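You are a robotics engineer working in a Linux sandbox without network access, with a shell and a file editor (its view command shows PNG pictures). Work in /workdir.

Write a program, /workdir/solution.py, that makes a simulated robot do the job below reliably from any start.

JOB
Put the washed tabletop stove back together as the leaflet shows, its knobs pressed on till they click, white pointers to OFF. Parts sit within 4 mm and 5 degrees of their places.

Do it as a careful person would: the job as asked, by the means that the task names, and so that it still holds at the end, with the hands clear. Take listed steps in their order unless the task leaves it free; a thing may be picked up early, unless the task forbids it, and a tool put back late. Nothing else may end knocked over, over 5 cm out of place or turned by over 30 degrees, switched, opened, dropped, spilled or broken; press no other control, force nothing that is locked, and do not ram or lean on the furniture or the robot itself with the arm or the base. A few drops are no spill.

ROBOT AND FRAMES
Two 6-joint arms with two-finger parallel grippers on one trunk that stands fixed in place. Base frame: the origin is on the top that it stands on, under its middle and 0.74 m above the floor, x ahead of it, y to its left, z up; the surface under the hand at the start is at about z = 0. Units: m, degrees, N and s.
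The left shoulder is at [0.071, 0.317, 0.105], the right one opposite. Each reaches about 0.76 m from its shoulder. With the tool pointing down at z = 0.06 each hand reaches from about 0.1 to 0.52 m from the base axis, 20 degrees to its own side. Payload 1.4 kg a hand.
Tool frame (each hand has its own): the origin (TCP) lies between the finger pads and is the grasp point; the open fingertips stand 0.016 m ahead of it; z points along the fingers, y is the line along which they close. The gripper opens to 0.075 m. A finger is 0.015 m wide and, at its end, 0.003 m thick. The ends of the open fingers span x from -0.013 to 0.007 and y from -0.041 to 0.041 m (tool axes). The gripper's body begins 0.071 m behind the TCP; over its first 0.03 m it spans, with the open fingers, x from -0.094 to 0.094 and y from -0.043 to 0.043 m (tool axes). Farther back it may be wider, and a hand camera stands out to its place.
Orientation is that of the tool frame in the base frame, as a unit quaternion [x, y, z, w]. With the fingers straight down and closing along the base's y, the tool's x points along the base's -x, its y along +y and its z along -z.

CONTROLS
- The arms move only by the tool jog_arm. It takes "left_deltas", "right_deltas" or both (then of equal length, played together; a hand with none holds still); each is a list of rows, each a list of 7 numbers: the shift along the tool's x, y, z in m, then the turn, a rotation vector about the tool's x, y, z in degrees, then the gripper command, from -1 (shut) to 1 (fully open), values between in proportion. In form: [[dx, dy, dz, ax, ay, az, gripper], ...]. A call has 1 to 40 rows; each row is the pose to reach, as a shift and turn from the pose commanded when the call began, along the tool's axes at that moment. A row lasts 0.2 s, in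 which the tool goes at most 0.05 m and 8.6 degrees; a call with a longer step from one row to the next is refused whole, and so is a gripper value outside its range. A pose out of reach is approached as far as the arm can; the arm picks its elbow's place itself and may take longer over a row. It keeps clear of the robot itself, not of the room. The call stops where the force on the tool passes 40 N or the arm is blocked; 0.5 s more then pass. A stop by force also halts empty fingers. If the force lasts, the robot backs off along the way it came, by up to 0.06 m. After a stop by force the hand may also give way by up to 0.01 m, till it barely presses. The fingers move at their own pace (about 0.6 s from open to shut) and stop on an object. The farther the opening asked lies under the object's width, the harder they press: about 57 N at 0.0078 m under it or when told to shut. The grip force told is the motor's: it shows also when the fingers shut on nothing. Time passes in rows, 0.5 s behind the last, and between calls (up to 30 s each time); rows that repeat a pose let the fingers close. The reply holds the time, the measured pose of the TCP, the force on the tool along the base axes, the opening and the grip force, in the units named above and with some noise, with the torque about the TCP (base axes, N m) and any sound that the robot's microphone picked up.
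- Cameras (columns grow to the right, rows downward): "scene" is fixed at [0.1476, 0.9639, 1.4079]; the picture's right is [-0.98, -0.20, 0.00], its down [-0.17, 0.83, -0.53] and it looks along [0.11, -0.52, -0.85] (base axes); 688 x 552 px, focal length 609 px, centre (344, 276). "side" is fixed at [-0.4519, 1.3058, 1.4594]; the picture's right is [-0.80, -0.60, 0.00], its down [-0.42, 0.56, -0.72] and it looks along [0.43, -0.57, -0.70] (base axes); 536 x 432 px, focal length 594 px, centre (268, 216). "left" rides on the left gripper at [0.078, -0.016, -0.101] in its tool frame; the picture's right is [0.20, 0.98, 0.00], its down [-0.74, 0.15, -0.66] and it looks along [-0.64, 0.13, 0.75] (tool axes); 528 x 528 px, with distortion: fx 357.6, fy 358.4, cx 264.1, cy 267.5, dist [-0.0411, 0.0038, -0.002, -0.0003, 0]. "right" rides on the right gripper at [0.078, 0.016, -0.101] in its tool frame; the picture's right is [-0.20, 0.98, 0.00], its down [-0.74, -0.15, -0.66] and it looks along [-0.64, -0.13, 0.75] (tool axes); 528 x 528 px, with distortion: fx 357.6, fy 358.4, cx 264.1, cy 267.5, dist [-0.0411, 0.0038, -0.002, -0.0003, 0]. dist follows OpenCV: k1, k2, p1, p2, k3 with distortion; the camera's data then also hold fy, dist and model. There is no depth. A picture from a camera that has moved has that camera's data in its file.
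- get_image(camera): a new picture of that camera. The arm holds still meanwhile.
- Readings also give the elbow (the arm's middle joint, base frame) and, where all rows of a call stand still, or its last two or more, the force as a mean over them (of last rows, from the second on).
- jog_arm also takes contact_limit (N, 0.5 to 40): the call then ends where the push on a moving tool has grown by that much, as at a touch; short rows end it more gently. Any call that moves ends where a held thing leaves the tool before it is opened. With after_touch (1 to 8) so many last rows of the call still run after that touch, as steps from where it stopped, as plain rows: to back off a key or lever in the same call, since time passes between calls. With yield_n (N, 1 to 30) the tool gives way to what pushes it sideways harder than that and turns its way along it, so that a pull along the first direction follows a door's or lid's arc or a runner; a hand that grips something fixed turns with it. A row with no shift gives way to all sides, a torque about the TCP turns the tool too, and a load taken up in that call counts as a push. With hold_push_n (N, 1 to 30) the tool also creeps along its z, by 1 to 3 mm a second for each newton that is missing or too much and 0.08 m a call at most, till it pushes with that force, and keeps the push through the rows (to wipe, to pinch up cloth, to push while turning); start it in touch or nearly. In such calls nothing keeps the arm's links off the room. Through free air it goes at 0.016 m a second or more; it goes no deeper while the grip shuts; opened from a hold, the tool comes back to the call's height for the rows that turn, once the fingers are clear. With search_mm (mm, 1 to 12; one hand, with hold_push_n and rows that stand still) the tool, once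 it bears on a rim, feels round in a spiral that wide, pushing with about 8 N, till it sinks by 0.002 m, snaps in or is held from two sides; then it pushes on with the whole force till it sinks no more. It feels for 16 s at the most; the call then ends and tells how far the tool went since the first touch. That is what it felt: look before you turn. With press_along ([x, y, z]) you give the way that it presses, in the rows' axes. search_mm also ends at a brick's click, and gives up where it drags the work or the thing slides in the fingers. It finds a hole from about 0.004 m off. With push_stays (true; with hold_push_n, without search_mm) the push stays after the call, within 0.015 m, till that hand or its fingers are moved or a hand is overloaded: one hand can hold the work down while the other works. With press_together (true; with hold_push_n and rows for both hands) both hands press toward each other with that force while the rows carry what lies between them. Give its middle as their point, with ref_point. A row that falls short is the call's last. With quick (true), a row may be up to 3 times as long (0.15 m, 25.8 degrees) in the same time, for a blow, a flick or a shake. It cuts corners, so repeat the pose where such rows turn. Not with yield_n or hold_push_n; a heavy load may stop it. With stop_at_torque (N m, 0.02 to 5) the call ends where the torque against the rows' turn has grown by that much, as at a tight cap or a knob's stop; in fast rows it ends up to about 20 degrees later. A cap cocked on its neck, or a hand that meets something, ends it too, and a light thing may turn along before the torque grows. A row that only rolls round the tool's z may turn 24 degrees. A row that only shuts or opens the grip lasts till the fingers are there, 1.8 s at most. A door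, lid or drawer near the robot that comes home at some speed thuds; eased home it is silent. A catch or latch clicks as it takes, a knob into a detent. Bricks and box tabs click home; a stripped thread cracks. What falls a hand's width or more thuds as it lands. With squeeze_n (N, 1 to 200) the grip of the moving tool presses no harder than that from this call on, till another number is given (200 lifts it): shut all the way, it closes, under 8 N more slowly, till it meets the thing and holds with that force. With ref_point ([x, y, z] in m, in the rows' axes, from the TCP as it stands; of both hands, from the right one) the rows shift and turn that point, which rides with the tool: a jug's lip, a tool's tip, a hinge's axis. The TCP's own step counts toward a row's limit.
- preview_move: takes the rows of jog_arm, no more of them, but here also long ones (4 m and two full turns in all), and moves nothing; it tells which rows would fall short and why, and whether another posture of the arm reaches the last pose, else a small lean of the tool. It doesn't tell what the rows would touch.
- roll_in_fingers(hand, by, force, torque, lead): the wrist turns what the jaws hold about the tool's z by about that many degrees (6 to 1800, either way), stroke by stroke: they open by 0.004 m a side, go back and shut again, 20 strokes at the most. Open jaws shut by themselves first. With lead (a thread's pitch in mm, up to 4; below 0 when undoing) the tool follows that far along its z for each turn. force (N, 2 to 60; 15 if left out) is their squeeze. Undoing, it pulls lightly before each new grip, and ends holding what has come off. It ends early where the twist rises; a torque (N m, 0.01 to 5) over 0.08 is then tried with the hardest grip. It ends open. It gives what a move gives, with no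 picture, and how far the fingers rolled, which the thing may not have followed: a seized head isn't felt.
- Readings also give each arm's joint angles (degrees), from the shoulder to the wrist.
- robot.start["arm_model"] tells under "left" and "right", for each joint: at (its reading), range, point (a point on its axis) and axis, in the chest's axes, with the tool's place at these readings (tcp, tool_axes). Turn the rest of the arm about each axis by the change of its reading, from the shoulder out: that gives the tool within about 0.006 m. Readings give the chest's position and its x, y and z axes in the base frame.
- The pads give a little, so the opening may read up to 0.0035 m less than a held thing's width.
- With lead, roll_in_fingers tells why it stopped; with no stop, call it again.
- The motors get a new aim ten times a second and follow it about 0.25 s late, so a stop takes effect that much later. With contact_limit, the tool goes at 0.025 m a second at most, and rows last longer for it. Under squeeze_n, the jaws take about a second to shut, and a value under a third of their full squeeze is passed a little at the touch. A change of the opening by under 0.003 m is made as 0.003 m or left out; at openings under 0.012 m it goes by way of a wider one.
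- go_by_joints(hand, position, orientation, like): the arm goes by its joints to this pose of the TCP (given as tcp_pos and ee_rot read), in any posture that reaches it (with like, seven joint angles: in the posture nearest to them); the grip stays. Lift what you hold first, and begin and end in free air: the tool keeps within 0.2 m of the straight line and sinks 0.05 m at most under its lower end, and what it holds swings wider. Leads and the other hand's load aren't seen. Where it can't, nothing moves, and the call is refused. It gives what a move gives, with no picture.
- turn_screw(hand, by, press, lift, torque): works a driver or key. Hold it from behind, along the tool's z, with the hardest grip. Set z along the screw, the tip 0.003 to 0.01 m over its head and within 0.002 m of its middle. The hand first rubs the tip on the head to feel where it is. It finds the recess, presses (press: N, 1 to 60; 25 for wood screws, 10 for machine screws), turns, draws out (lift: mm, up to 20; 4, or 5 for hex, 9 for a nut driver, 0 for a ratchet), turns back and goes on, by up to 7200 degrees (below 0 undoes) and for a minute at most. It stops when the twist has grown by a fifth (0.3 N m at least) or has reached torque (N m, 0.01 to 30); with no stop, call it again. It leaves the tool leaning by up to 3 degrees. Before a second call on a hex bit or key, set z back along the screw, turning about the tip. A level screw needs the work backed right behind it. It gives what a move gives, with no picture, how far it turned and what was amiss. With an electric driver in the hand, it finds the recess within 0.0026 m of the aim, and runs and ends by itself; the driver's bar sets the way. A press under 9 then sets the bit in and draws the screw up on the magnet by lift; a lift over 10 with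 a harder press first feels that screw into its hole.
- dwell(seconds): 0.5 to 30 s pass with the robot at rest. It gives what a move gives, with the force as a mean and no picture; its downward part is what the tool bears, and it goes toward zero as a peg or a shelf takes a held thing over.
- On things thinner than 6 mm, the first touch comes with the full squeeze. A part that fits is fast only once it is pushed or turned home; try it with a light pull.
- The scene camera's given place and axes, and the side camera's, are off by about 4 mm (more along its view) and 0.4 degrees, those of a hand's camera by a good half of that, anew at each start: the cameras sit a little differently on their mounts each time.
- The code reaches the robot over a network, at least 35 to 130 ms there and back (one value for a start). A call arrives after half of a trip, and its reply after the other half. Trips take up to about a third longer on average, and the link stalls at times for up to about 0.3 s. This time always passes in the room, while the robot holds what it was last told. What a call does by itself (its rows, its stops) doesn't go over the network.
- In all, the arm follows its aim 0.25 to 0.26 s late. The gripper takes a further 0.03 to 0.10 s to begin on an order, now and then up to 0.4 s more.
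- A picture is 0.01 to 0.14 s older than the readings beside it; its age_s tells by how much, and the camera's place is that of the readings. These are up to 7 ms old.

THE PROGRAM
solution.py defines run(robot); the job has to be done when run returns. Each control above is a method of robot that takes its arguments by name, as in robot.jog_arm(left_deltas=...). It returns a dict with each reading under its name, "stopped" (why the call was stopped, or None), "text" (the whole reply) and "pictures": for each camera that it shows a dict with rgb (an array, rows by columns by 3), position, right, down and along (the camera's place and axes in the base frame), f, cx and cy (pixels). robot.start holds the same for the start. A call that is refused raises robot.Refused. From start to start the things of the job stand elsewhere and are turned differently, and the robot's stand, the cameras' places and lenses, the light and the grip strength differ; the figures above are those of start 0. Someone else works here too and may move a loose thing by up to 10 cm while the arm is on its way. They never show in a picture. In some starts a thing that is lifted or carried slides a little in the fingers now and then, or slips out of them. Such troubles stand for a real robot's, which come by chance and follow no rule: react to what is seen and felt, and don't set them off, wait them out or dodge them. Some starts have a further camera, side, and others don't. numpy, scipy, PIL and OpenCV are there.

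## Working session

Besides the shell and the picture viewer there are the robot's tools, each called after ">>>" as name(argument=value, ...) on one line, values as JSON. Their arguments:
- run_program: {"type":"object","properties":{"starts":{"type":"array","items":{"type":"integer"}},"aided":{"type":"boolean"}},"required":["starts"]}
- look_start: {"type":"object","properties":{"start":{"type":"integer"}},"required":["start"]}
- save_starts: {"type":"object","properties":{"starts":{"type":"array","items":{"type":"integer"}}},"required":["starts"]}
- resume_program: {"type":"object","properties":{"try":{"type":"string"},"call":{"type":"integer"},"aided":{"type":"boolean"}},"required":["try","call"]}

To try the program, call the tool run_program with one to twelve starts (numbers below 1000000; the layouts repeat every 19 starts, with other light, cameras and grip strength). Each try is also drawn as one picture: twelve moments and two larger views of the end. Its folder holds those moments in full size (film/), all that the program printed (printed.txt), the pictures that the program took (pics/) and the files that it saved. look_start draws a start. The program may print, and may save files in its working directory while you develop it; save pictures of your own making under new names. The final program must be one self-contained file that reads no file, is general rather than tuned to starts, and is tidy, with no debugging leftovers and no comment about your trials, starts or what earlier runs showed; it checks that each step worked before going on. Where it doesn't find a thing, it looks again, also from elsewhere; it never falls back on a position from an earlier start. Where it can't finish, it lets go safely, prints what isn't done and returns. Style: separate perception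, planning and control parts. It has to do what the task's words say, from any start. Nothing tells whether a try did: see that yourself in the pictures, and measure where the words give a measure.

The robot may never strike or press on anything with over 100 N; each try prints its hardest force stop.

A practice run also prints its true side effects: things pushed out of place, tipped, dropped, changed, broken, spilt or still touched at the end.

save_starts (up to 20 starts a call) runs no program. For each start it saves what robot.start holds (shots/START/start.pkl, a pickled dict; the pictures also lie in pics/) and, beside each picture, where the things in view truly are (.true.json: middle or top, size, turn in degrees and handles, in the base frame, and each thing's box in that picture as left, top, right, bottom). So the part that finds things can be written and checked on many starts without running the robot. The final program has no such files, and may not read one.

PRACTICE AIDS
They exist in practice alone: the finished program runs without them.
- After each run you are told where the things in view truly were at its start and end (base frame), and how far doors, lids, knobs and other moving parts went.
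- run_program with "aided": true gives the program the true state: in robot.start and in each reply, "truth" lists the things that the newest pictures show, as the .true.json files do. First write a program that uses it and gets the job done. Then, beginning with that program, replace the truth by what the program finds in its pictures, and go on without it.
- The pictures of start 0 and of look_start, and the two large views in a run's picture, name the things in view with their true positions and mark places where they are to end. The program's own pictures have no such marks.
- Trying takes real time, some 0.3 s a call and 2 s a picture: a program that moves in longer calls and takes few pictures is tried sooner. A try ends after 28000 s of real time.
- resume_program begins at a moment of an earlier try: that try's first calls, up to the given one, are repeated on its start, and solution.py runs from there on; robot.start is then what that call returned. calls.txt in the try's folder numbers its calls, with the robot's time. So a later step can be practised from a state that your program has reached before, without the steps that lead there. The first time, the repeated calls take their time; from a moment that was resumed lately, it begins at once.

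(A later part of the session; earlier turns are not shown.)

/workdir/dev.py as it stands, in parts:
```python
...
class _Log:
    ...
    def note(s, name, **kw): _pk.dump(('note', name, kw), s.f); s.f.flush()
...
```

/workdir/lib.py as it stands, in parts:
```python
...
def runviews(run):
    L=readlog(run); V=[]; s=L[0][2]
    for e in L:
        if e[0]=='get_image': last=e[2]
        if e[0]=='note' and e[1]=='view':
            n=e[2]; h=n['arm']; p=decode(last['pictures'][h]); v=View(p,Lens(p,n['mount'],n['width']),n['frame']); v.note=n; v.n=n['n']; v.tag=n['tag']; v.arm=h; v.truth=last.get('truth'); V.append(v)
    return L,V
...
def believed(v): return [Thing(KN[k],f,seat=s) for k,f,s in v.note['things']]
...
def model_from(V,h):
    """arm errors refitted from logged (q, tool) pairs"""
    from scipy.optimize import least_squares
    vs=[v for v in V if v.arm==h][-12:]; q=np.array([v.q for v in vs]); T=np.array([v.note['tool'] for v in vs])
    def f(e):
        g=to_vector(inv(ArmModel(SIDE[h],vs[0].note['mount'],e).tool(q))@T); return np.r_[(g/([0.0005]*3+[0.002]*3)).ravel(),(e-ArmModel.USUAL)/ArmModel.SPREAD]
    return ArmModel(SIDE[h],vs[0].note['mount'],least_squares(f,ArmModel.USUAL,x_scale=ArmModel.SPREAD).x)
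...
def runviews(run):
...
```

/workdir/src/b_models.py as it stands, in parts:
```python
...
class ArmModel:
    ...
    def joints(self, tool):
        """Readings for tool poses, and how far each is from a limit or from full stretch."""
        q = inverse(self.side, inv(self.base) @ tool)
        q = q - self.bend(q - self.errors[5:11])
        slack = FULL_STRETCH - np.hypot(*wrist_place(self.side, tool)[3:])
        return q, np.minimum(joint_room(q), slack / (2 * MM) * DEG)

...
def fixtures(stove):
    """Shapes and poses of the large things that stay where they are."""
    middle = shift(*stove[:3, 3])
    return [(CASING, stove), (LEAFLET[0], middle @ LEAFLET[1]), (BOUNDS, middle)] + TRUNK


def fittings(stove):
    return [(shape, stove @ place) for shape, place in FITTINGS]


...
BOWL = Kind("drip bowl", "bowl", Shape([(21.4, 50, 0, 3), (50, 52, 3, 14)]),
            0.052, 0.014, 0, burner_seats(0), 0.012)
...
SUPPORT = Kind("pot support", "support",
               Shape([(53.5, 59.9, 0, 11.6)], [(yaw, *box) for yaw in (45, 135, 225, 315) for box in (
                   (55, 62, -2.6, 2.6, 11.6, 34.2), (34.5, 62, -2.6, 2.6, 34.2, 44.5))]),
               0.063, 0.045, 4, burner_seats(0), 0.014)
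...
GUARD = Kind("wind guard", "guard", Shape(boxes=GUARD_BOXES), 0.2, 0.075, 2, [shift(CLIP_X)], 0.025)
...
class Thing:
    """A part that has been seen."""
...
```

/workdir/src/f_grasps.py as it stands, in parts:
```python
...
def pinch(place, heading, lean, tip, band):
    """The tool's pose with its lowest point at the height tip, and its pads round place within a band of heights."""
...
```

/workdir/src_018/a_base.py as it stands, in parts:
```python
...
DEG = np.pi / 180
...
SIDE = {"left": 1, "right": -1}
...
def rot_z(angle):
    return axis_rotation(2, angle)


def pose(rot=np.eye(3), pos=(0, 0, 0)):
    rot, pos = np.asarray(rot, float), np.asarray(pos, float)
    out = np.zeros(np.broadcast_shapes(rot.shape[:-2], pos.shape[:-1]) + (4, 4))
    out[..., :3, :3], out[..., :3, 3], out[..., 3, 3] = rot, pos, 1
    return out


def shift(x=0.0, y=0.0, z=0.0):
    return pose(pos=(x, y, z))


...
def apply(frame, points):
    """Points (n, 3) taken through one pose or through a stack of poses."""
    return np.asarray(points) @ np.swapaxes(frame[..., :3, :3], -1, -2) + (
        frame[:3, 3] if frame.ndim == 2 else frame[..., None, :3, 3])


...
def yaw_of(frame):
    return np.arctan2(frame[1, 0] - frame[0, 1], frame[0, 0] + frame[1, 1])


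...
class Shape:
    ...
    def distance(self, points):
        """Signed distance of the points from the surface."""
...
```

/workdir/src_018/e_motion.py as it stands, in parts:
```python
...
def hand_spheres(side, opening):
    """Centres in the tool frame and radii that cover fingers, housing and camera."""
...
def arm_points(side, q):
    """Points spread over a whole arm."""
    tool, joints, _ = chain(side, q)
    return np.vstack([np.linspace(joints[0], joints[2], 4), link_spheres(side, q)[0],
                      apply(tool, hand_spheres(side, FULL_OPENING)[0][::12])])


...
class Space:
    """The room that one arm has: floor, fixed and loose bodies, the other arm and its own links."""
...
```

```bash
cd /workdir; export OMP_NUM_THREADS=1; python3 g1.py 019_start67 86 144; python3 g1.py 019_start67 240 290 | tail -48
```

```text
86 look_at left truth [-1.63 -2.48 58.5 ] yaw 90.0 tilt 1
88 look_at left truth [-1.63 -2.48 58.5 ] yaw 90.0 tilt 1
89 watch right truth [-1.63 -2.48 58.5 ] yaw 90.0 tilt 1
90 got [   1.7  194.9   38.9    6.4 -204.9   50.1] cmd [   4.  191.   27.    8. -208.   47.] dq [-0.2  1.9 -2.1  1.5  0.6 -0.3] [-6. -4. -6.]
91 got [  -4.7  194.5   27.3   -0.1 -205.2   43.1] cmd [  -5.  195.   37.   -2. -205.   51.] dq [ 0.3 -0.9 -0.3  0.3  0.4  0.4] [ 2.  1. -3.]
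92 got [  -1.5  194.3   36.2    4.4 -205.4   49.2] cmd [  -1.  193.   30.    5. -207.   45.] dq [-0.3  0.9 -0.6  0.5 -0.3 -0.2] [-5. -4. -5.]
93 got [  -5.8  194.4   36.7   -1.6 -205.4   48.5] cmd [  -7.  194.   44.   -4. -205.   54.] dq [ 0.3 -1.5  1.3 -0.7  0.4  0.4] [12.  8.  4.]
94 got [   0.3  194.    42.5    2.6 -205.9   52. ] cmd [  -0.  192.   30.    5. -208.   43.] dq [-0.4  1.7 -0.8  0.7 -0.5 -0.6] [-0.  1. -0.]
95 got [  -6.8  193.8   34.7   -1.7 -205.9   47. ] cmd [  -8.  194.   42.   -5. -206.   52.] dq [ 0.3 -2.1  2.4 -1.3  0.3  0.6] [ 5.  3. -0.]
96 got [  -1.7  194.2   29.6    4.9 -205.5   41.5] cmd [  -1.  192.   23.    5. -208.   38.] dq [-0.2  0.   1.  -0.4  0.  -0.1] [-9. -6. -7.]
97 got [  -6.5  193.8   37.4   -3.2 -206.1   44. ] cmd [  -8.  193.   40.   -6. -206.   49.] dq [ 0.4 -0.6  0.2  0.2  0.7  0.4] [7. 4. 1.]
98 got [  -0.7  194.    32.7    2.9 -205.9   42.3] cmd [   0.  191.   23.    4. -208.   38.] dq [-0.2  0.7  0.1  0.1  0.2 -0.4] [-8. -6. -7.]
99 got [  -8.7  194.9   29.7   -4.4 -204.9   41. ] cmd [  -9.  193.   33.   -6. -207.   46.] dq [ 0.2 -1.1  0.8 -0.3  0.7  0.2] [7. 4. 1.]
100 got [  -3.3  193.2   30.5    1.9 -206.6   41.2] cmd [   0.  191.   19.    5. -209.   35.] dq [-0.4  1.8 -1.5  0.9  0.1 -0.3] [-3. -0. -3.]
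101 got [  -6.9  193.7   25.8   -2.2 -206.    37.8] cmd [  -7.  192.   30.   -5. -207.   43.] dq [ 0.3 -1.4  1.2 -0.4  0.8  0.4] [7. 3. 1.]
102 got [  -1.6  194.3   27.     2.5 -205.5   37.6] cmd [   0.  191.   16.    5. -209.   32.] dq [-0.4  1.4 -0.9  0.8  0.1 -0.5] [-4. -3. -4.]
103 got [  -6.4  194.9   24.7   -2.1 -205.    34.8] cmd [  -7.  192.   27.   -5. -207.   41.] dq [ 0.3 -0.9  0.4  0.3  0.9  0.3] [ 6.  3. -1.]
104 got [  -2.4  194.2   25.3    1.7 -205.6   35.9] cmd [   0.  191.   13.    5. -209.   30.] dq [-0.4  1.6 -1.   0.7  0.1 -0.5] [-4. -3. -4.]
105 got [  -6.4  195.    22.5   -1.8 -204.9   31.9] cmd [  -7.  192.   24.   -5. -207.   38.] dq [ 0.3 -0.7  0.   0.6  0.9  0.4] [6. 4. 0.]
106 got [  -4.   195.7   20.3    0.7 -204.1   33.9] cmd [  -5.  192.    2.    1. -207.   29.] dq [ 0.2  1.5 -0.7  0.8  1.1 -0.3] [-6. -5. -5.]
107 got [  -6.2  200.8   21.3   -1.4 -198.8   37.2] cmd [  -6.  200.   10.   -3. -200.   34.] dq [ 0.3  1.  -0.7  0.6  0.8  0.4] [-6. -5. -7.]
109 look_at left truth [-0.54  2.5  29.5 ] yaw 91.0 tilt 3
111 look_at left truth [-0.54  2.5  29.5 ] yaw 91.0 tilt 3
112 watch right truth [-0.54  2.5  29.5 ] yaw 91.0 tilt 3
117 look_at left truth [ 0.44  1.48 40.5 ] yaw 90.0 tilt 3
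119 look_at left truth [ 0.44  1.48 41.5 ] yaw 90.0 tilt 3
120 watch right truth [ 0.44  1.48 41.5 ] yaw 90.0 tilt 3
121 got [   6.4  194.4   58.2    5.  -205.6   59.3] cmd [   8.  191.   58.    6. -209.   62.] dq [-0.1 -0.7  0.7 -0.1  0.7 -0.3] [ 3.  3. -2.]
122 got [  -2.3  193.6   45.1   -3.5 -206.3   53.1] cmd [  -3.  193.   48.   -6. -207.   59.] dq [ 0.4 -0.5 -0.2  0.4  0.9  0.4] [ 2.  1. -2.]
123 got [   1.8  193.5   51.9    2.3 -206.5   58.2] cmd [   2.  191.   41.    2. -209.   53.] dq [-0.2  0.6  0.3  0.2  0.1 -0.1] [-5. -4. -7.]
124 got [  -1.8  193.9   41.4   -2.2 -205.9   52.9] cmd [  -2.  192.   44.   -5. -207.   57.] dq [ 0.3 -1.2  1.2 -0.5  0.7  0.4] [8. 5. 1.]
125 got [   2.2  193.    41.1    1.4 -206.8   51.9] cmd [   4.  190.   32.    3. -209.   47.] dq [-0.3  1.  -0.5  0.5  0.  -0.3] [-5. -4. -5.]
126 got [  -1.4  192.8   36.1   -3.5 -207.    48.2] cmd [  -2.  192.   41.   -5. -208.   54.] dq [ 0.3 -1.2  0.8 -0.3  0.8  0.3] [ 0. -1. -4.]
127 got [   5.8  193.2   36.1    2.3 -206.6   48.2] cmd [   6.  190.   28.    5. -209.   44.] dq [-0.3  0.7 -0.1  0.3 -0.1 -0.7] [-11.  -7.  -9.]
128 got [  -1.2  193.9   34.2   -2.1 -205.9   46.4] cmd [  -2.  192.   40.   -5. -208.   52.] dq [ 0.3 -1.8  1.7 -0.8  0.7  0.4] [ 5.  2. -1.]
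129 got [   7.7  192.6   36.8    5.8 -207.2   46.7] cmd [   6.  190.   26.    6. -209.   41.] dq [-0.1  0.6  0.5  0.1  0.1 -0.4] [ 1.  1. -2.]
130 got [   0.1  192.5   35.    -1.5 -207.4   45.3] cmd [  -2.  192.   38.   -5. -208.   50.] dq [ 0.5 -1.3  1.3 -0.5  0.8  0.5] [ 6.  4. -0.]
131 got [   4.6  192.5   30.2    4.1 -207.3   42.4] cmd [   4.  191.   21.    4. -209.   38.] dq [-0.1  0.9 -0.2  0.4  0.1 -0.3] [-10.  -6.  -8.]
132 got [  -2.5  193.6   28.6   -3.6 -206.2   40.8] cmd [  -3.  192.   33.   -6. -208.   46.] dq [ 0.3 -1.1  0.6 -0.   0.7  0.4] [6. 4. 1.]
133 got [   2.5  193.    24.2    4.2 -206.8   38.7] cmd [   4.  191.   18.    4. -209.   35.] dq [-0.2  0.3  0.5 -0.2  0.1 -0. ] [-9. -6. -7.]
134 got [  -1.1  192.    27.    -3.1 -207.8   40.1] cmd [  -3.  192.   30.   -6. -208.   44.] dq [ 0.4 -1.   1.  -0.4  0.6  0.5] [6. 4. 2.]
135 got [   1.3  192.3   25.9    2.3 -207.4   38.7] cmd [   4.  191.   15.    4. -209.   33.] dq [-0.3  1.6 -1.   0.6  0.  -0.2] [-2. -1. -2.]
136 got [  -1.   193.1   19.4   -3.1 -206.7   34. ] cmd [  -3.  192.   27.   -6. -208.   41.] dq [ 0.4 -1.8  1.4 -0.5  0.8  0.3] [ 6.  4. -2.]
137 got [  -0.4  194.1   17.1    0.  -205.6   34.3] cmd [  -1.  192.    4.    1. -207.   31.] dq [ 0.3  1.4 -1.1  1.   0.9 -0.3] [-9. -8. -8.]
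138 got [  -0.8  200.4   24.1   -1.8 -199.3   40.7] cmd [  -2.  200.   13.   -4. -200.   37.] dq [ 0.4  0.8 -0.1  0.3  0.8  0.5] [-9. -8. -9.]
140 look_at left truth [-0.56  1.5  30.5 ] yaw 90.0 tilt 2
142 look_at left truth [-0.56  1.5  30.5 ] yaw 90.0 tilt 2
143 watch right truth [-0.56  1.5  30.5 ] yaw 90.0 tilt 2
q [ 42.  41.  44.  76. -22. -48.]
241 look_at left truth [-2.53  3.53 42.5 ] yaw 90.0 tilt 1
243 look_at left truth [-2.53  3.53 42.5 ] yaw 90.0 tilt 1
244 watch right truth [-2.53  3.53 42.5 ] yaw 90.0 tilt 1
245 got [   5.1  192.    52.     4.8 -208.    58.1] cmd [   8.  188.   48.    6. -212.   58.] dq [-0.4  0.1  0.   0.3  0.3 -0.3] [-4. -3. -5.]
246 got [  -0.2  193.8   43.2   -1.3 -206.2   51.7] cmd [  -0.  193.   49.   -4. -207.   57.] dq [ 0.3 -1.5  1.3 -0.6  0.7  0.4] [11.  8.  3.]
247 got [   3.6  192.6   50.7    2.6 -207.4   55. ] cmd [   5.  191.   43.    4. -209.   52.] dq [-0.3  2.  -2.5  1.8 -0.  -0.4] [-8. -5. -6.]
248 got [  -1.7  192.7   39.1   -2.7 -207.1   50.4] cmd [  -2.  192.   45.   -5. -208.   56.] dq [ 0.2 -1.1  0.6 -0.2  0.5  0.4] [6. 5. 0.]
249 got [   4.8  193.6   40.8    4.7 -206.3   51.9] cmd [   5.  191.   32.    5. -209.   47.] dq [-0.3  0.2  0.9 -0.2 -0.  -0.3] [ 2.  2. -2.]
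250 got [  -1.8  192.1   37.4   -1.7 -207.8   48.7] cmd [  -2.  192.   42.   -5. -208.   53.] dq [ 0.3 -1.   0.7 -0.3  0.6  0.6] [6. 4. 2.]
251 got [   3.4  192.1   36.8    2.3 -207.7   47.6] cmd [   5.  190.   27.    4. -210.   43.] dq [-0.3  1.7 -1.7  1.2  0.  -0.4] [-4. -3. -4.]
252 got [  -1.4  193.6   31.4   -2.5 -206.2   44.5] cmd [  -2.  192.   38.   -5. -208.   50.] dq [ 0.3 -1.5  1.3 -0.5  0.6  0.4] [6. 4. 0.]
253 got [   4.4  193.3   32.3    2.9 -206.5   44.8] cmd [   6.  190.   22.    6. -209.   40.] dq [-0.4  1.6 -1.5  1.1 -0.1 -0.6] [-8. -6. -8.]
254 got [  -1.5  192.7   30.    -3.3 -207.1   43.8] cmd [  -2.  192.   36.   -5. -208.   48.] dq [ 0.2 -1.7  1.7 -0.9  0.5  0.3] [7. 4. 1.]
255 got [   5.2  191.5   25.5    5.9 -208.2   40.4] cmd [   6.  190.   18.    6. -210.   37.] dq [-0.2  0.8 -0.4  0.4  0.  -0.1] [-8. -7. -8.]
256 got [  -1.8  192.8   28.7   -2.7 -207.    40.7] cmd [  -2.  191.   32.   -5. -208.   45.] dq [ 0.2 -0.9  0.6 -0.   0.5  0.3] [10.  6.  2.]
257 got [   4.1  191.6   21.4    5.9 -208.    37.5] cmd [   6.  190.   15.    6. -210.   34.] dq [-0.3  0.8 -0.6  0.5 -0.1 -0. ] [-10.  -6.  -8.]
258 got [  -1.2  192.1   25.6   -2.6 -207.7   38.1] cmd [  -2.  191.   29.   -5. -208.   42.] dq [ 0.2 -0.5 -0.1  0.4  0.3  0.3] [7. 4. 1.]
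259 got [   3.7  191.3   21.5    4.8 -208.4   35.8] cmd [   6.  190.   12.    7. -210.   32.] dq [-0.2  1.6 -1.5  0.9  0.1 -0.1] [-4. -3. -4.]
260 got [  -0.1  192.    22.7   -2.9 -207.7   36.4] cmd [  -2.  191.   26.   -5. -208.   40.] dq [ 0.2 -1.   0.9 -0.3  0.3  0.1] [11.  7.  3.]
261 got [   1.1  192.6   14.     0.6 -206.9   34.2] cmd [   1.  191.    2.    3. -208.   30.] dq [ 0.2  1.5 -1.1  0.8  0.8 -0.4] [-10.  -7.  -8.]
262 got [  -0.   199.6   20.7   -1.3 -199.9   39. ] cmd [  -1.  199.   12.   -3. -200.   36.] dq [ 0.3 -0.1  1.1 -0.6  0.7  0.3] [-2. -3. -4.]
264 look_at left truth [-0.58  0.5  29.5 ] yaw 90.0 tilt 3
266 look_at left truth [-0.58  0.5  29.5 ] yaw 90.0 tilt 3
267 watch right truth [-0.58  0.5  29.5 ] yaw 90.0 tilt 3
268 got [   0.4  201.4    7.3   -2.9 -197.7   34.3] cmd [   5.  201.   -2.   -3. -198.   31.] dq [ 0.1  1.3 -1.2  0.4  0.6  0.6] [-6. -5. -5.]
269 got [  -1.7  202.5   12.    -9.4 -196.9   33.8] cmd [  -6.  205.   20.  -11. -194.   37.] dq [ 0.3 -0.7  0.2 -0.1 -0.4  0.1] [ 1. -1. -1.]
270 got [   1.5  200.7    8.4   -2.8 -198.5   33.7] cmd [   5.  201.    1.    0. -198.   27.] dq [-0.4  1.4 -0.8  0.1 -0.4 -0.2] [-10.  -8.  -6.]
271 got [  -1.4  202.7   10.4   -6.9 -196.7   30.4] cmd [  -6.  205.   19.  -12. -194.   34.] dq [ 0.3 -1.   0.5 -0.1 -0.5  0.6] [ 0. -0. -2.]
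272 got [   2.4  200.4    8.5   -3.9 -198.8   31.8] cmd [   5.  201.    0.    0. -198.   24.] dq [-0.4  1.3 -0.5 -0.3 -0.4 -0.5] [ 2.  2. -0.]
273 got [  -1.5  202.8    9.2   -8.2 -196.7   27.5] cmd [  -6.  205.   19.  -12. -194.   31.] dq [ 0.2 -1.2  0.9 -0.5 -0.5  0.3] [7. 5. 1.]
274 got [   2.5  200.3    6.7   -2.8 -199.2   26.8] cmd [   5.  201.   -0.    0. -198.   21.] dq [-0.2  1.5 -1.3  0.3 -0.3 -0.2] [-10.  -8.  -8.]
275 got [  -1.3  203.7   10.2   -8.2 -196.    24.4] cmd [  -6.  206.   18.  -11. -194.   28.] dq [ 0.3 -1.   0.6 -0.2 -0.4  0.3] [ 1. -0. -2.]
276 got [   1.7  201.3    5.9   -1.5 -198.3   24.1] cmd [   5.  201.   -0.    0. -198.   18.] dq [-0.3  1.2 -0.7  0.  -0.4  0.1] [-6. -4. -6.]
277 got [  -0.2  203.4    9.    -5.9 -196.3   22.4] cmd [  -2.  203.   15.  -10. -196.   26.] dq [ 0.3 -1.5  1.5 -0.7  0.2  0.6] [ 4.  2. -1.]
278 got [   2.9  201.9    7.2   -2.3 -197.8   22. ] cmd [   6.  202.   -1.    0. -198.   15.] dq [-0.4  1.5 -0.9  0.3 -0.4 -0.3] [-8. -7. -6.]
279 got [  -0.6  204.3   11.9   -5.8 -195.6   20.1] cmd [  -2.  204.   15.  -10. -196.   23.] dq [ 0.2 -0.7  0.4  0.2  0.2  0.6] [ 5.  3. -1.]
280 got [   3.   202.8   10.1   -0.9 -197.1   18. ] cmd [   6.  202.   -1.    0. -198.   13.] dq [-0.2  2.  -1.9  1.2  0.   0. ] [-6. -4. -4.]
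281 got [   0.7  204.9   11.    -2.  -195.1   16.4] cmd [  -2.  204.   14.  -10. -196.   20.] dq [ 0.4 -1.4  1.4 -0.2  0.3  1.2] [8. 6. 1.]
282 got [   2.9  203.1    8.8   -0.5 -196.8   11.8] cmd [   5.  202.   -0.   -1. -198.    6.] dq [-0.2  0.7  0.3 -0.2 -0.1  0.1] [-2. -1. -3.]
283 got [   3.5  202.4    6.9   -0.5 -197.5    1.6] cmd [   0.  199.    3.   -4. -201.    1.] dq [-0.  -0.5  1.   0.2  0.1  0.1] [8. 8. 3.]
285 look_at left truth [-0.56  1.5   1.5 ] yaw 90.0 tilt 1
287 look_at left truth [-0.56  1.5   1.5 ] yaw 90.0 tilt 1
288 watch right truth [-0.56  1.5   1.5 ] yaw 90.0 tilt 1
q [ 41.  36.  61.  62. -24. -48.]
```

```bash
cd /workdir; export OMP_NUM_THREADS=1; for s in 65 70 68; do grep -v "^ *[0-9]*    \(under\|seat\)" runs/019_start$s/dev.txt | cut -c1-160 | head -12; done; cat plan.py | head -30; cat src/e_motion.py
```

```text
 70  lacking ['knob'] 15
 79    guard 0.59 [ -1.2 -19.2  -0.5  -0.1   0.    0.7]
 81  > wind guard 0 right final cost 6.7 lean 30
 89    reach [ 0.7 -0.4 -0.1]
 90    width 0.0073
 97    both 0.3 [  3.5 -26.1   3.8   6.7  -3.8  -2. ] [   6.9  170.   100.3   -6.6 -225.9   44.8]
 97 Setback: the wind guard can't be made out in the hand
105    both 0.33 [-5.2 27.8  3.3 -1.1  1.7  0.2] [  -1.   232.8   63.9    0.7 -167.2   59.2]
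105 Setback: the wind guard can't be made out in the hand
113    both 0.34 [ -2.3 -16.7  -0.1  -1.9   0.8  -1.4] [   6.7  190.5   59.7   -0.4 -209.5   57.9]
113 Setback: the wind guard can't be made out in the hand
121    both 0.32 [-1.2 17.2 -3.3 -5.4  2.6 -2. ] [  10.2  224.7   46.8   -1.4 -174.6   68.4]
 70  lacking ['small flame cover'] 15
 79    guard 0.5 [ 2.2 -0.8  0.4  0.  -0.   1.4]
 81  > wind guard 0 right final cost 8.4 lean 30
 87    reach [-0.6  0.6 -0.5]
 88    width 0.007
 89   STOP 89 stopped in row 9 (right hand): the held thing left the tool; the commanded pose is now the measured one
 89 Setback: the right arm was held up: stopped in row 9 (right hand): the held thing left the tool; the commanded pose is now the measured one
101    guard 0.48 [-0.  12.8  0.6 -0.   0.   1.2]
109    guard 0.55 [ 1.2  1.   1.   0.2 -0.  -0.1]
111  > wind guard 0 right final cost 9.4 lean 30
119    reach [ 0.7  0.1 -0.1]
120    width 0.007
 64  lacking [] 16
 73    guard 0.72 [-0.3 -4.7  0.9 -0.1 -0.   0.7]
 75  > wind guard 0 right final cost 6.8 lean 30
 81    reach [ 1.2 -0.1  0.6]
 82    width 0.007
 89    both 0.82 [-0.5 -4.5 -6.9 -4.7 -0.4 -0.1] [  -1.2  193.2   33.9   -3.9 -205.5   65.6]
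112    both 0.8 [ 1.3 -5.3 -3.9 -4.  -0.1 -0.4] [  -0.2  193.7   -1.    -3.  -203.2   48.5]
133    both 0.75 [-1.5 -0.1 -2.2 -1.1  0.6  0. ] [  -0.   200.3   -2.5   -0.7 -199.6    2.9]
146    guard 0.62 [-2.3  0.3 -1.  -0.   2.8  0.1]
146  inspect
155    guard 0.6 [-2.5  0.4 -0.7 -0.1  2.8 -0. ]
156 Not put on: drip bowl, drip bowl, drip bowl, large flame ring, small flame ring, medium flame ring, large flame cover, small flame cover, medium flame cover
from lib import *
s0,_=shot(0); mounts={h:inv(read_pose(s0,h))@camera_pose(s0['pictures'][h]) for h in SIDE}
def spaces(S,things,without):
    B=fixtures(S)+fittings(S)+[(t.kind.shape,t.frame) for t in things if t is not without]
    M={h:ArmModel(SIDE[h],mounts[h]) for h in SIDE}
    return {h:Space(M[h],B,arm_points(-SIDE[h],parking(Space(M['left' if h=='right' else 'right'],B,np.array([[0,0,5.]]),0.05))),0.05) for h in SIDE}
def tilted(t,S):
    if t.tilt<5 or t.kind is GUARD: return t
    p=t.middle; y=p[1]-S[1,3]; f=t.kind.family
    d=180 if f=='knob' or p[0]<0.2 else -90 if f=='ring' and y<0.28 or f=='bowl' and y<-0.56 else 0
    t.frame=pose(rot_z(d*DEG)@rot_y(t.tilt*DEG)@rot_z(-d*DEG)@t.frame[:3,:3],p)@shift(z=-t.kind.height/2); return t
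def layout(i):
    s,ts=shot(i); S=true_stove(ts); return S,[tilted(t,S) for t in truth_things(ts)]+[Thing(KNOB,pose(rot_z(i*1.3),[*k,0])) for k in pickle.load(open('extra_knobs.pkl','rb'))[i]]
if __name__=='__main__':
 for i in (range(int(sys.argv[1]),19,2) if len(sys.argv)==2 else map(int,sys.argv[2:])):
    S,th=layout(i); out=[]; spots=board_spots(th); holders=[dataclasses.replace(t) for t in th if t.kind is GUARD]; t0=time.time()
    for step in STEPS:
        todo=sorted([(k,j) for k in step for j in range(len(k.seats))],key=lambda kj:kj[0].seats[kj[1]][1,3]*(-1 if kj[0].family in('bowl','cover') else 1))
        for k,j in todo:
            seat=S@k.seats[j]; txt=''; cur=None
            for _ in range(3):
                c=[cur] if cur else [t for t in th if t.kind is k and t.seat is None]
                if not c: txt='?'; break
                P=[]
                for t in c:
                    if k.family in('bowl','support'): stops=[S@x for n,x in enumerate(k.seats) if n!=j]
                    elif k is GUARD: stops=[]
                    else: stops=[S@pose(rot_z(a*DEG),(-0.066,y,0)) for y in(-.073,.073) for a in(range(0,360,45) if k is KNOB else[0])]
                    stops=[x for x in stops if not any(o.kind.family==k.family and norm((o.frame-x)[:3,3])<0.03 for o in th)]
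                    stops=[(x,k.is_wide) for x in stops]+([] if k is GUARD else [(x,False) for x in free_spots(spots,k,[o for o in th if o.seat is None]+holders)])


# ======================================================================
# Planning
# ======================================================================
@functools.lru_cache(None)
def hand_spheres(side, opening):
    """Centres in the tool frame and radii that cover fingers, housing and camera."""
    fingers = np.vstack([finger_points(opening, sign, 5) for sign in (1, -1)])
    housing = [[x, y, -0.088] for x in np.linspace(-0.08, -0.008, 4) for y in (-0.03, 0, 0.03)]
    camera = [[x, y - 0.016 * side, z] for y in (-0.014, 0.014)
              for x, z in ((0.087, -0.09), (0.104, -0.111), (0.067, -0.108), (0.04, -0.115))]
    radii = np.r_[np.clip(-0.12 * fingers[:, 2], 0, None), [0.02] * len(housing), [0.005] * len(camera)]
    return np.vstack([fingers, housing, camera]), radii


def link_spheres(side, q):
    """Centres and radii that cover the arm from the elbow to the back of the hand."""
    tool, points, axes = chain(side, q)
    elbow, pitch, swivel = (points[..., k, :] for k in (2, 3, 4))
    links = [(elbow, pitch, 6), (swivel - 0.07 * axes[..., 4, :], swivel, 2),
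             (swivel, tool[..., :3, 3] + tool[..., :3, :3] @ [-0.044, 0, -0.11], 2)]
    centres = [a + (b - a) * k / n for a, b, n in links for k in range(n + 1)]
    return np.stack(centres, -2), np.full(len(centres), 0.042)


def arm_points(side, q):
    """Points spread over a whole arm."""
    tool, joints, _ = chain(side, q)
    return np.vstack([np.linspace(joints[0], joints[2], 4), link_spheres(side, q)[0],
                      apply(tool, hand_spheres(side, FULL_OPENING)[0][::12])])


def segment_distance(points, a, b):
    along, offset = (b - a)[:, None], points - a[:, None]
    share = np.clip((offset * along).sum(-1) / (along * along).sum(-1), 0, 1)
    return norm(offset - share[..., None] * along)


class Space:
    """The room that one arm has: floor, fixed and loose bodies, the other arm and its own links."""

    def __init__(self, model, bodies, other_arm, floor, tried=()):
        self.model, self.bodies, self.other_arm, self.floor = model, bodies, other_arm, floor
        self.tried = tried      # tool poses that have led to setbacks

    def gaps(self, points, radii, far=0.04):
        """Distance of each sphere from the nearest body, up to far."""
        gaps = np.full(points.shape[:-1], far) + radii
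        low, high = points.min((0, 1)) - 0.09, points.max((0, 1)) + 0.09
        for shape, frame in self.bodies:
            if norm(frame[:3, 3] - np.clip(frame[:3, 3], low, high)) < shape.reach:
                near = ((points - frame[:3, 3]) ** 2).sum(-1) < (shape.reach + far + radii) ** 2
                gaps[near] = np.minimum(gaps[near], shape.distance(apply(inv(frame), points[near])))
        return gaps - radii

    def distances(self, q, opening, load=None):
        """For each posture, how near arm, hand and load (points in the tool frame) come to
        any body, and the height of their lowest point."""
        q = np.atleast_2d(q)
        points, radii = hand_spheres(self.model.side, round(opening, 3))
        if load is not None:
            points, radii = np.vstack([points, load]), np.r_[radii, np.zeros(len(load))]
        points = apply(self.model.tool(q), points)
        joints = chain(self.model.side, q)[1]
        own = (segment_distance(points, joints[:, 1], joints[:, 2]) - radii).min(1) - 0.04
        if load is not None:
            own = np.minimum(own, segment_distance(points[:, -len(load):], joints[:, 2], joints[:, 3]).min(1) - 0.04)
        links, link_radii = link_spheres(self.model.side, q)
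        coarse = np.concatenate([points[:, ::12], links], 1)
        apart = norm(coarse[:, :, None] - self.other_arm).min((1, 2)) - 0.1
        points, radii = np.concatenate([points, links], 1), np.r_[radii, link_radii]
        return np.minimum.reduce([self.gaps(points, radii).min(1), apart, own]), (points[..., 2] - radii).min(1)

    def clearance(self, q, opening, load=None):
        gap, lowest = self.distances(q, opening, load)
        return np.minimum(gap, lowest - self.floor)

    def route(self, start, goal, opening, load=None):
        """Postures from start to goal that keep as clear of everything as can be, or None."""
        ramp = 0.25 * np.linspace(0, 1, 33)
        ends = self.distances([start, goal], opening, load)
        wanted = [np.minimum(most, np.minimum(first + ramp, last + ramp[::-1]))
                  for most, (first, last) in zip((0.025, self.floor + 0.025), ends)]
        best = np.inf, None
        for path in detours(start, goal):
            if (joint_room(path).min() < min(0, joint_room(path[[0, -1]]).min()) - DEG
                    or path[:, 2].min() < min(start[2], goal[2], 55 * DEG) - DEG):
                continue
            gap, lowest = self.distances(path, opening, load)
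            short = (max((wanted[0] - gap).max(), 0.5 * (wanted[1] - lowest).max())
                     + 10 * max((np.minimum(wanted[0], 0) - gap).max(), 0))
            detour = (abs(np.diff(path, axis=0)).sum(0) - abs(goal - start)).max()
            best = min(best, (short + 0.005 * detour, path), key=lambda option: option[0])
            if short < 0.003:
                break
        return best[1]


def detours(start, goal):
    """Paths between two postures: straight in the joints, then arched, then bent more and more at random."""
    even = np.linspace(0, 1, 33)[:, None]
    share = even - 0.7 * np.sin(2 * np.pi * even) / (2 * np.pi)
    plateau = np.sin(np.pi / 2 * np.clip(np.minimum(share, 1 - share) / 0.3, 0, 1))

    def bent(arch, dwell, bulge=0.0):
        across = np.clip((share - dwell) / (1 - 2 * dwell), 0, 1)
        path = start + (goal - start) * across + bulge * np.sin(np.pi * across)
        rise = arch * DEG * plateau[:, 0]
        path[:, 1] -= rise
        path[:, 3] += np.clip(JOINT_HIGH[3] - 2 * DEG - path[:, 3], -90, rise)
        return path

    for arch, dwell in ((0, 0), (3, 0), (6, 0), (6, 0.2), (12, 0), (12, 0.2), (20, 0), (20, 0.25), (32, 0.25)):
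        yield bent(arch, dwell)
    dice = np.random.default_rng(0)
    for size in np.linspace(0.3, 1.3, 160):
        turret, fold, swivel, roll = dice.normal(0, [15, 20, 10, 25]) * DEG * size
        yield bent(dice.uniform(0, 30) * size, dice.uniform(0.05, 0.3),
                   np.array([turret, -fold, fold, 0, swivel, roll]))


def parking(space):
    """A folded posture, turned as far away from the other arm as there is room for."""
    q = np.array([[heading * space.model.side, -8, 94, 78, 0, 0] for heading in range(75, 0, -10)]) * DEG
    return q[np.argmax(np.minimum(space.clearance(q, FULL_OPENING), 0.04))]


def viewpoints(model, target, distances):
    """Postures from which the hand's camera has the target in the free part of its picture."""
    heading = np.arctan2(*(target - arm_base(model.side))[1::-1])
    yaw, lean, distance = (grid.ravel() for grid in np.meshgrid(
        heading + np.arange(-90, 91, 18) * DEG, np.arange(-30, 51, 8) * DEG, distances))
    rot = tool_rotation(yaw, lean)
    ray = rot @ model.mount[:3, :3] @ unit(np.array([0, -0.42, 1]))
    q, room = model.joints(pose(rot, target - ray * distance[:, None] - rot @ model.mount[:3, 3]))
    return q[room > 4 * DEG]


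def overviews(model):
    """Postures that hold the camera high over the arm's whole working area."""
    heading, reach, height, lean, turn = (grid.ravel() for grid in np.meshgrid(
        np.arange(-100, 101, 12.5) * DEG, [0.16, 0.24, 0.32, 0.4, 0.48], [0.13, 0.19, 0.25],
        np.arange(-20, 41, 10) * DEG, np.array([-70, 0, 70]) * DEG))
    place = np.c_[reach * np.cos(heading), reach * np.sin(heading), height] + arm_base(model.side) * [1, 1, 0]
    q, room = model.joints(pose(tool_rotation(heading + turn, lean), place))
    return q[room > 4 * DEG]


def coverage(model, lens, q, points, margin, farthest):
    """For each posture, which points its picture would show well enough."""
    camera = model.tool(q) @ model.mount
    rays = points - camera[:, None, :3, 3]
    steep = -unit(rays)[..., 2] > np.cos(60 * DEG)
    return lens.shows(apply(inv(camera), points), margin) & steep & (norm(rays) < farthest)


def first_clear(space, q, costs, opening, least=0.02):
    """The cheapest of the postures that keeps its distance from everything, or None."""
    order = np.argsort(costs)[:np.isfinite(costs).sum()]
    for k in range(0, len(order), 20):
        batch = order[k:k + 20]
        clear = space.clearance(q[batch], opening) > least
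        if clear.any():
            return q[batch[clear.argmax()]]
    return None
```

```bash
cd /workdir; export OMP_NUM_THREADS=1; cat > g7.py <<'E'
from plan import *
for run in sys.argv[1:]:
    L,V=runviews(run); v=[v for v in V if any(k=='wind guard' for k,f,s in v.note['things'])][6]; S=v.note['stove']; th=believed(v); g=[t for t in th if t.kind is GUARD][0]
    rest=[Thing(k,S@s,seat=0) for k in [BOWL,SUPPORT] for s in k.seats]
    M={h:model_from(V,h) for h in SIDE}
    print(run,S[:3,3].round(3),round(yaw_of(S)/DEG,1),g.frame[:3,3].round(3),round(yaw_of(g.frame)/DEG))
    seat=S@GUARD.seats[0]
    for h in SIDE:
        o='left' if h=='right' else 'right'
        bodies=fixtures(S)+fittings(S)+[(t.kind.shape,t.frame) for t in rest]
        sp=Space(M[h],bodies,arm_points(SIDE[o],np.array([75*SIDE[o],-8,94,78,0,0])*DEG),0.06)
        for y in (-30,-60):
          for tip in (40,49,58):
            out=[]
            for lean in (24,30,35,40,45,52):
                hold=pinch((0,y),90,lean,tip,(67,75))
                tool=(seat if h=='right' else seat@pose(rot_z(np.pi)))@hold
                body=(lambda c,r:(GUARD.shape.distance(apply(hold,c[c[:,2]<-0.06]))-r[c[:,2]<-0.06]).min())(*hand_spheres(SIDE[h],0.0))
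                rooms=[M[h].joints(shift(z=hov)@tool)[1]/DEG for hov in (0,0.04,0.059)]
                pick=max(min(M[h].joints(shift(z=hov)@g.frame@pose(rot_z(a))@hold)[1] for hov in (0,0.045)) for a in (0,np.pi))/DEG
                out.append('%d: %3.0f %3.0f %3.0f p%3.0f b%3.0f'%(lean,*np.maximum(rooms,-9),max(pick,-9),body*1e3))
            print(h,y,tip,' | '.join(out))
E
python3 g7.py 019_start70 019_start65 019_start68
```

```text
019_start70 [0.33 0.14 0.06] -1.0 [ 0.38 -0.14  0.01] 88
left -30 40 24:  21  11   7 p -9 b 24 | 30:  23  13   9 p -9 b 11 | 35:  24  15  10 p  2 b  0 | 40:  26  16  12 p  8 b -7 | 45:  27  18  13 p 14 b -4 | 52:  28  19  15 p 23 b -6
left -30 49 24:  19   9   4 p -9 b 33 | 30:  21  11   6 p -9 b 20 | 35:  22  13   8 p  0 b  9 | 40:  24  14  10 p  6 b -2 | 45:  25  16  11 p 12 b -7 | 52:  26  17  13 p 21 b -4
left -30 58 24:  17   7   2 p -9 b 42 | 30:  18   9   4 p -9 b 29 | 35:  20  10   5 p -9 b 18 | 40:  21  12   7 p  5 b  7 | 45:  22  13   8 p 11 b -4 | 52:  23  14   9 p 20 b -4
left -60 40 24:  19  10   5 p -9 b 24 | 30:  20  11   6 p  2 b 11 | 35:  21  12   7 p  7 b  0 | 40:  21  12   8 p 13 b -7 | 45:  22  12   8 p 18 b -4 | 52:  21  12   8 p 26 b -6
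left -60 49 24:  17   7   3 p -9 b 33 | 30:  18   9   4 p -1 b 20 | 35:  19   9   5 p  5 b  9 | 40:  19  10   5 p 11 b -2 | 45:  20  10   6 p 16 b -5 | 52:  19  10   6 p 24 b -4
left -60 58 24:  15   5  -0 p -9 b 42 | 30:  16   6   1 p -9 b 29 | 35:  16   7   2 p  4 b 18 | 40:  17   7   2 p  9 b  7 | 45:  17   7   3 p 15 b -4 | 52:  16   7   2 p 23 b -4
right -30 40 24:  -9  -9  -9 p 37 b 24 | 30:  -9  -9  -9 p 44 b 11 | 35:   6  -9  -9 p 42 b  0 | 40:  14   4  -9 p 40 b -7 | 45:  22  12   7 p 38 b -4 | 52:  34  24  19 p 35 b -6
right -30 49 24:  -9  -9  -9 p 35 b 33 | 30:  -9  -9  -9 p 42 b 20 | 35:   4  -9  -9 p 42 b  9 | 40:  12   2  -9 p 40 b -2 | 45:  20  10   5 p 38 b -7 | 52:  31  22  16 p 36 b -4
right -30 58 24:  -9  -9  -9 p 33 b 42 | 30:  -9  -9  -9 p 40 b 29 | 35:   3  -9  -9 p 42 b 18 | 40:  11   0  -9 p 40 b  7 | 45:  19   9   3 p 38 b -4 | 52:  31  21  15 p 35 b -4
right -60 40 24:  -9  -9  -9 p 36 b 24 | 30:   7  -9  -9 p 40 b 11 | 35:  14   4  -9 p 38 b  0 | 40:  22  12   7 p 36 b -7 | 45:  30  20  15 p 34 b -4 | 52:  41  31  26 p 32 b -6
right -60 49 24:  -9  -9  -9 p 34 b 33 | 30:   5  -9  -9 p 40 b 20 | 35:  12   2  -9 p 38 b  9 | 40:  20   9   4 p 36 b -2 | 45:  28  17  12 p 34 b -5 | 52:  39  29  23 p 32 b -4
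right -60 58 24:  -9  -9  -9 p 32 b 42 | 30:   3  -9  -9 p 38 b 29 | 35:  11  -0  -9 p 37 b 18 | 40:  19   8   2 p 35 b  7 | 45:  27  16  10 p 34 b -4 | 52:  38  27  22 p 31 b -4
019_start65 [0.31 0.1  0.06] 2.2 [ 0.38 -0.2   0.01] 90
left -30 40 24:  20  10   5 p -9 b 24 | 30:  23  14   9 p -9 b 11 | 35:  26  17  12 p -9 b  0 | 40:  29  19  15 p -9 b -7 | 45:  31  22  18 p -9 b -4 | 52:  35  26  22 p -9 b -6
left -30 49 24:  18   8   3 p -9 b 33 | 30:  21  11   7 p -9 b 20 | 35:  24  14  10 p -9 b  9 | 40:  27  17  13 p -9 b -2 | 45:  29  20  16 p -9 b -7 | 52:  34  25  20 p -9 b -4
left -30 58 24:  15   6   0 p -9 b 42 | 30:  19   9   4 p -9 b 29 | 35:  21  12   7 p -9 b 18 | 40:  24  15  10 p -9 b  7 | 45:  27  18  13 p -9 b -4 | 52:  31  21  17 p -9 b -4
left -60 40 24:  18   9   4 p -9 b 24 | 30:  21  12   7 p -9 b 11 | 35:  23  14   9 p -9 b  0 | 40:  25  16  11 p -9 b -7 | 45:  27  18  13 p -9 b -4 | 52:  29  20  16 p -9 b -6
left -60 49 24:  16   7   2 p -9 b 33 | 30:  19   9   5 p -9 b 20 | 35:  21  12   7 p -9 b  9 | 40:  23  14   9 p -9 b -2 | 45:  25  16  11 p -9 b -5 | 52:  27  18  14 p -9 b -4
left -60 58 24:  14   5  -1 p -9 b 42 | 30:  17   7   2 p -9 b 29 | 35:  19   9   4 p -9 b 18 | 40:  20  11   6 p -9 b  7 | 45:  22  13   8 p -9 b -4 | 52:  24  15  11 p -9 b -4
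right -30 40 24:   2  -9  -9 p 39 b 24 | 30:  11   0  -9 p 38 b 11 | 35:  18   7   2 p 36 b  0 | 40:  25  15   9 p 33 b -7 | 45:  33  22  17 p 31 b -4 | 52:  44  34  28 p 26 b -6
right -30 49 24:   0  -9  -9 p 37 b 33 | 30:   8  -9  -9 p 38 b 20 | 35:  16   5  -0 p 36 b  9 | 40:  23  12   7 p 33 b -2 | 45:  30  20  14 p 31 b -7 | 52:  41  31  26 p 28 b -4
right -30 58 24:  -9  -9  -9 p 35 b 42 | 30:   7  -9  -9 p 38 b 29 | 35:  14   3  -9 p 35 b 18 | 40:  22  11   5 p 33 b  7 | 45:  29  18  13 p 30 b -4 | 52:  40  29  24 p 28 b -4
right -60 40 24:  10  -0  -9 p 36 b 24 | 30:  18   8   2 p 33 b 11 | 35:  25  14   9 p 30 b  0 | 40:  32  21  16 p 28 b -7 | 45:  39  29  23 p 26 b -4 | 52:  45  39  34 p 23 b -6
right -60 49 24:   8  -9  -9 p 36 b 33 | 30:  16   5  -1 p 33 b 20 | 35:  23  12   6 p 30 b  9 | 40:  30  19  13 p 28 b -2 | 45:  37  26  20 p 26 b -5 | 52:  46  36  31 p 24 b -4
right -60 58 24:   6  -9  -9 p 33 b 42 | 30:  14   3  -9 p 32 b 29 | 35:  21  10   4 p 30 b 18 | 40:  28  17  11 p 28 b  7 | 45:  35  24  18 p 25 b -4 | 52:  45  35  29 p 23 b -4
019_start68 [0.32 0.1  0.06] 2.1 [ 0.38 -0.18  0.01] 92
left -30 40 24:  26  17  12 p -9 b 24 | 30:  30  21  16 p -9 b 11 | 35:  33  23  19 p -9 b  0 | 40:  35  26  22 p -9 b -7 | 45:  38  29  25 p -9 b -4 | 52:  38  33  29 p  3 b -6
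left -30 49 24:  24  15  10 p -9 b 33 | 30:  28  18  14 p -9 b 20 | 35:  31  21  17 p -9 b  9 | 40:  33  24  20 p -9 b -2 | 45:  36  27  23 p -9 b -7 | 52:  38  32  27 p  1 b -4
left -30 58 24:  22  13   8 p -9 b 42 | 30:  26  16  11 p -9 b 29 | 35:  28  19  14 p -9 b 18 | 40:  31  22  17 p -9 b  7 | 45:  34  24  20 p -9 b -4 | 52:  38  28  24 p -9 b -4
left -60 40 24:  25  16  11 p -9 b 24 | 30:  28  18  14 p -9 b 11 | 35:  30  20  16 p -9 b  0 | 40:  32  22  18 p -9 b -7 | 45:  33  24  20 p -9 b -4 | 52:  36  27  22 p  5 b -6
left -60 49 24:  23  14   9 p -9 b 33 | 30:  26  16  12 p -9 b 20 | 35:  28  18  14 p -9 b  9 | 40:  30  20  16 p -9 b -2 | 45:  32  22  18 p -9 b -5 | 52:  34  25  21 p  3 b -4
left -60 58 24:  21  11   6 p -9 b 42 | 30:  23  14   9 p -9 b 29 | 35:  25  16  11 p -9 b 18 | 40:  27  18  13 p -9 b  7 | 45:  29  19  15 p -9 b -4 | 52:  31  22  17 p  1 b -4
right -30 40 24:   3  -9  -9 p 39 b 24 | 30:  11   0  -9 p 39 b 11 | 35:  18   7   2 p 37 b  0 | 40:  25  15   9 p 34 b -7 | 45:  33  22  17 p 32 b -4 | 52:  43  33  28 p 27 b -6
right -30 49 24:   0  -9  -9 p 37 b 33 | 30:   9  -9  -9 p 39 b 20 | 35:  16   5  -9 p 37 b  9 | 40:  23  12   7 p 34 b -2 | 45:  30  20  14 p 32 b -7 | 52:  41  31  25 p 29 b -4
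right -30 58 24:  -9  -9  -9 p 35 b 42 | 30:   7  -9  -9 p 39 b 29 | 35:  14   3  -9 p 36 b 18 | 40:  22  11   5 p 34 b  7 | 45:  29  18  13 p 32 b -4 | 52:  40  29  24 p 29 b -4
right -60 40 24:  11  -2  -9 p 37 b 24 | 30:  18   7   2 p 34 b 11 | 35:  25  14   9 p 32 b  0 | 40:  32  21  16 p 30 b -7 | 45:  39  28  23 p 27 b -4 | 52:  46  39  33 p 24 b -6
right -60 49 24:   8  -9  -9 p 36 b 33 | 30:  16   5  -9 p 34 b 20 | 35:  23  12   6 p 32 b  9 | 40:  29  18  13 p 30 b -2 | 45:  36  26  20 p 28 b -5 | 52:  46  36  30 p 25 b -4
right -60 58 24:   6  -9  -9 p 34 b 42 | 30:  14   3  -9 p 34 b 29 | 35:  21  10   4 p 31 b 18 | 40:  28  17  11 p 29 b  7 | 45:  35  24  18 p 27 b -4 | 52:  45  34  29 p 24 b -4
```

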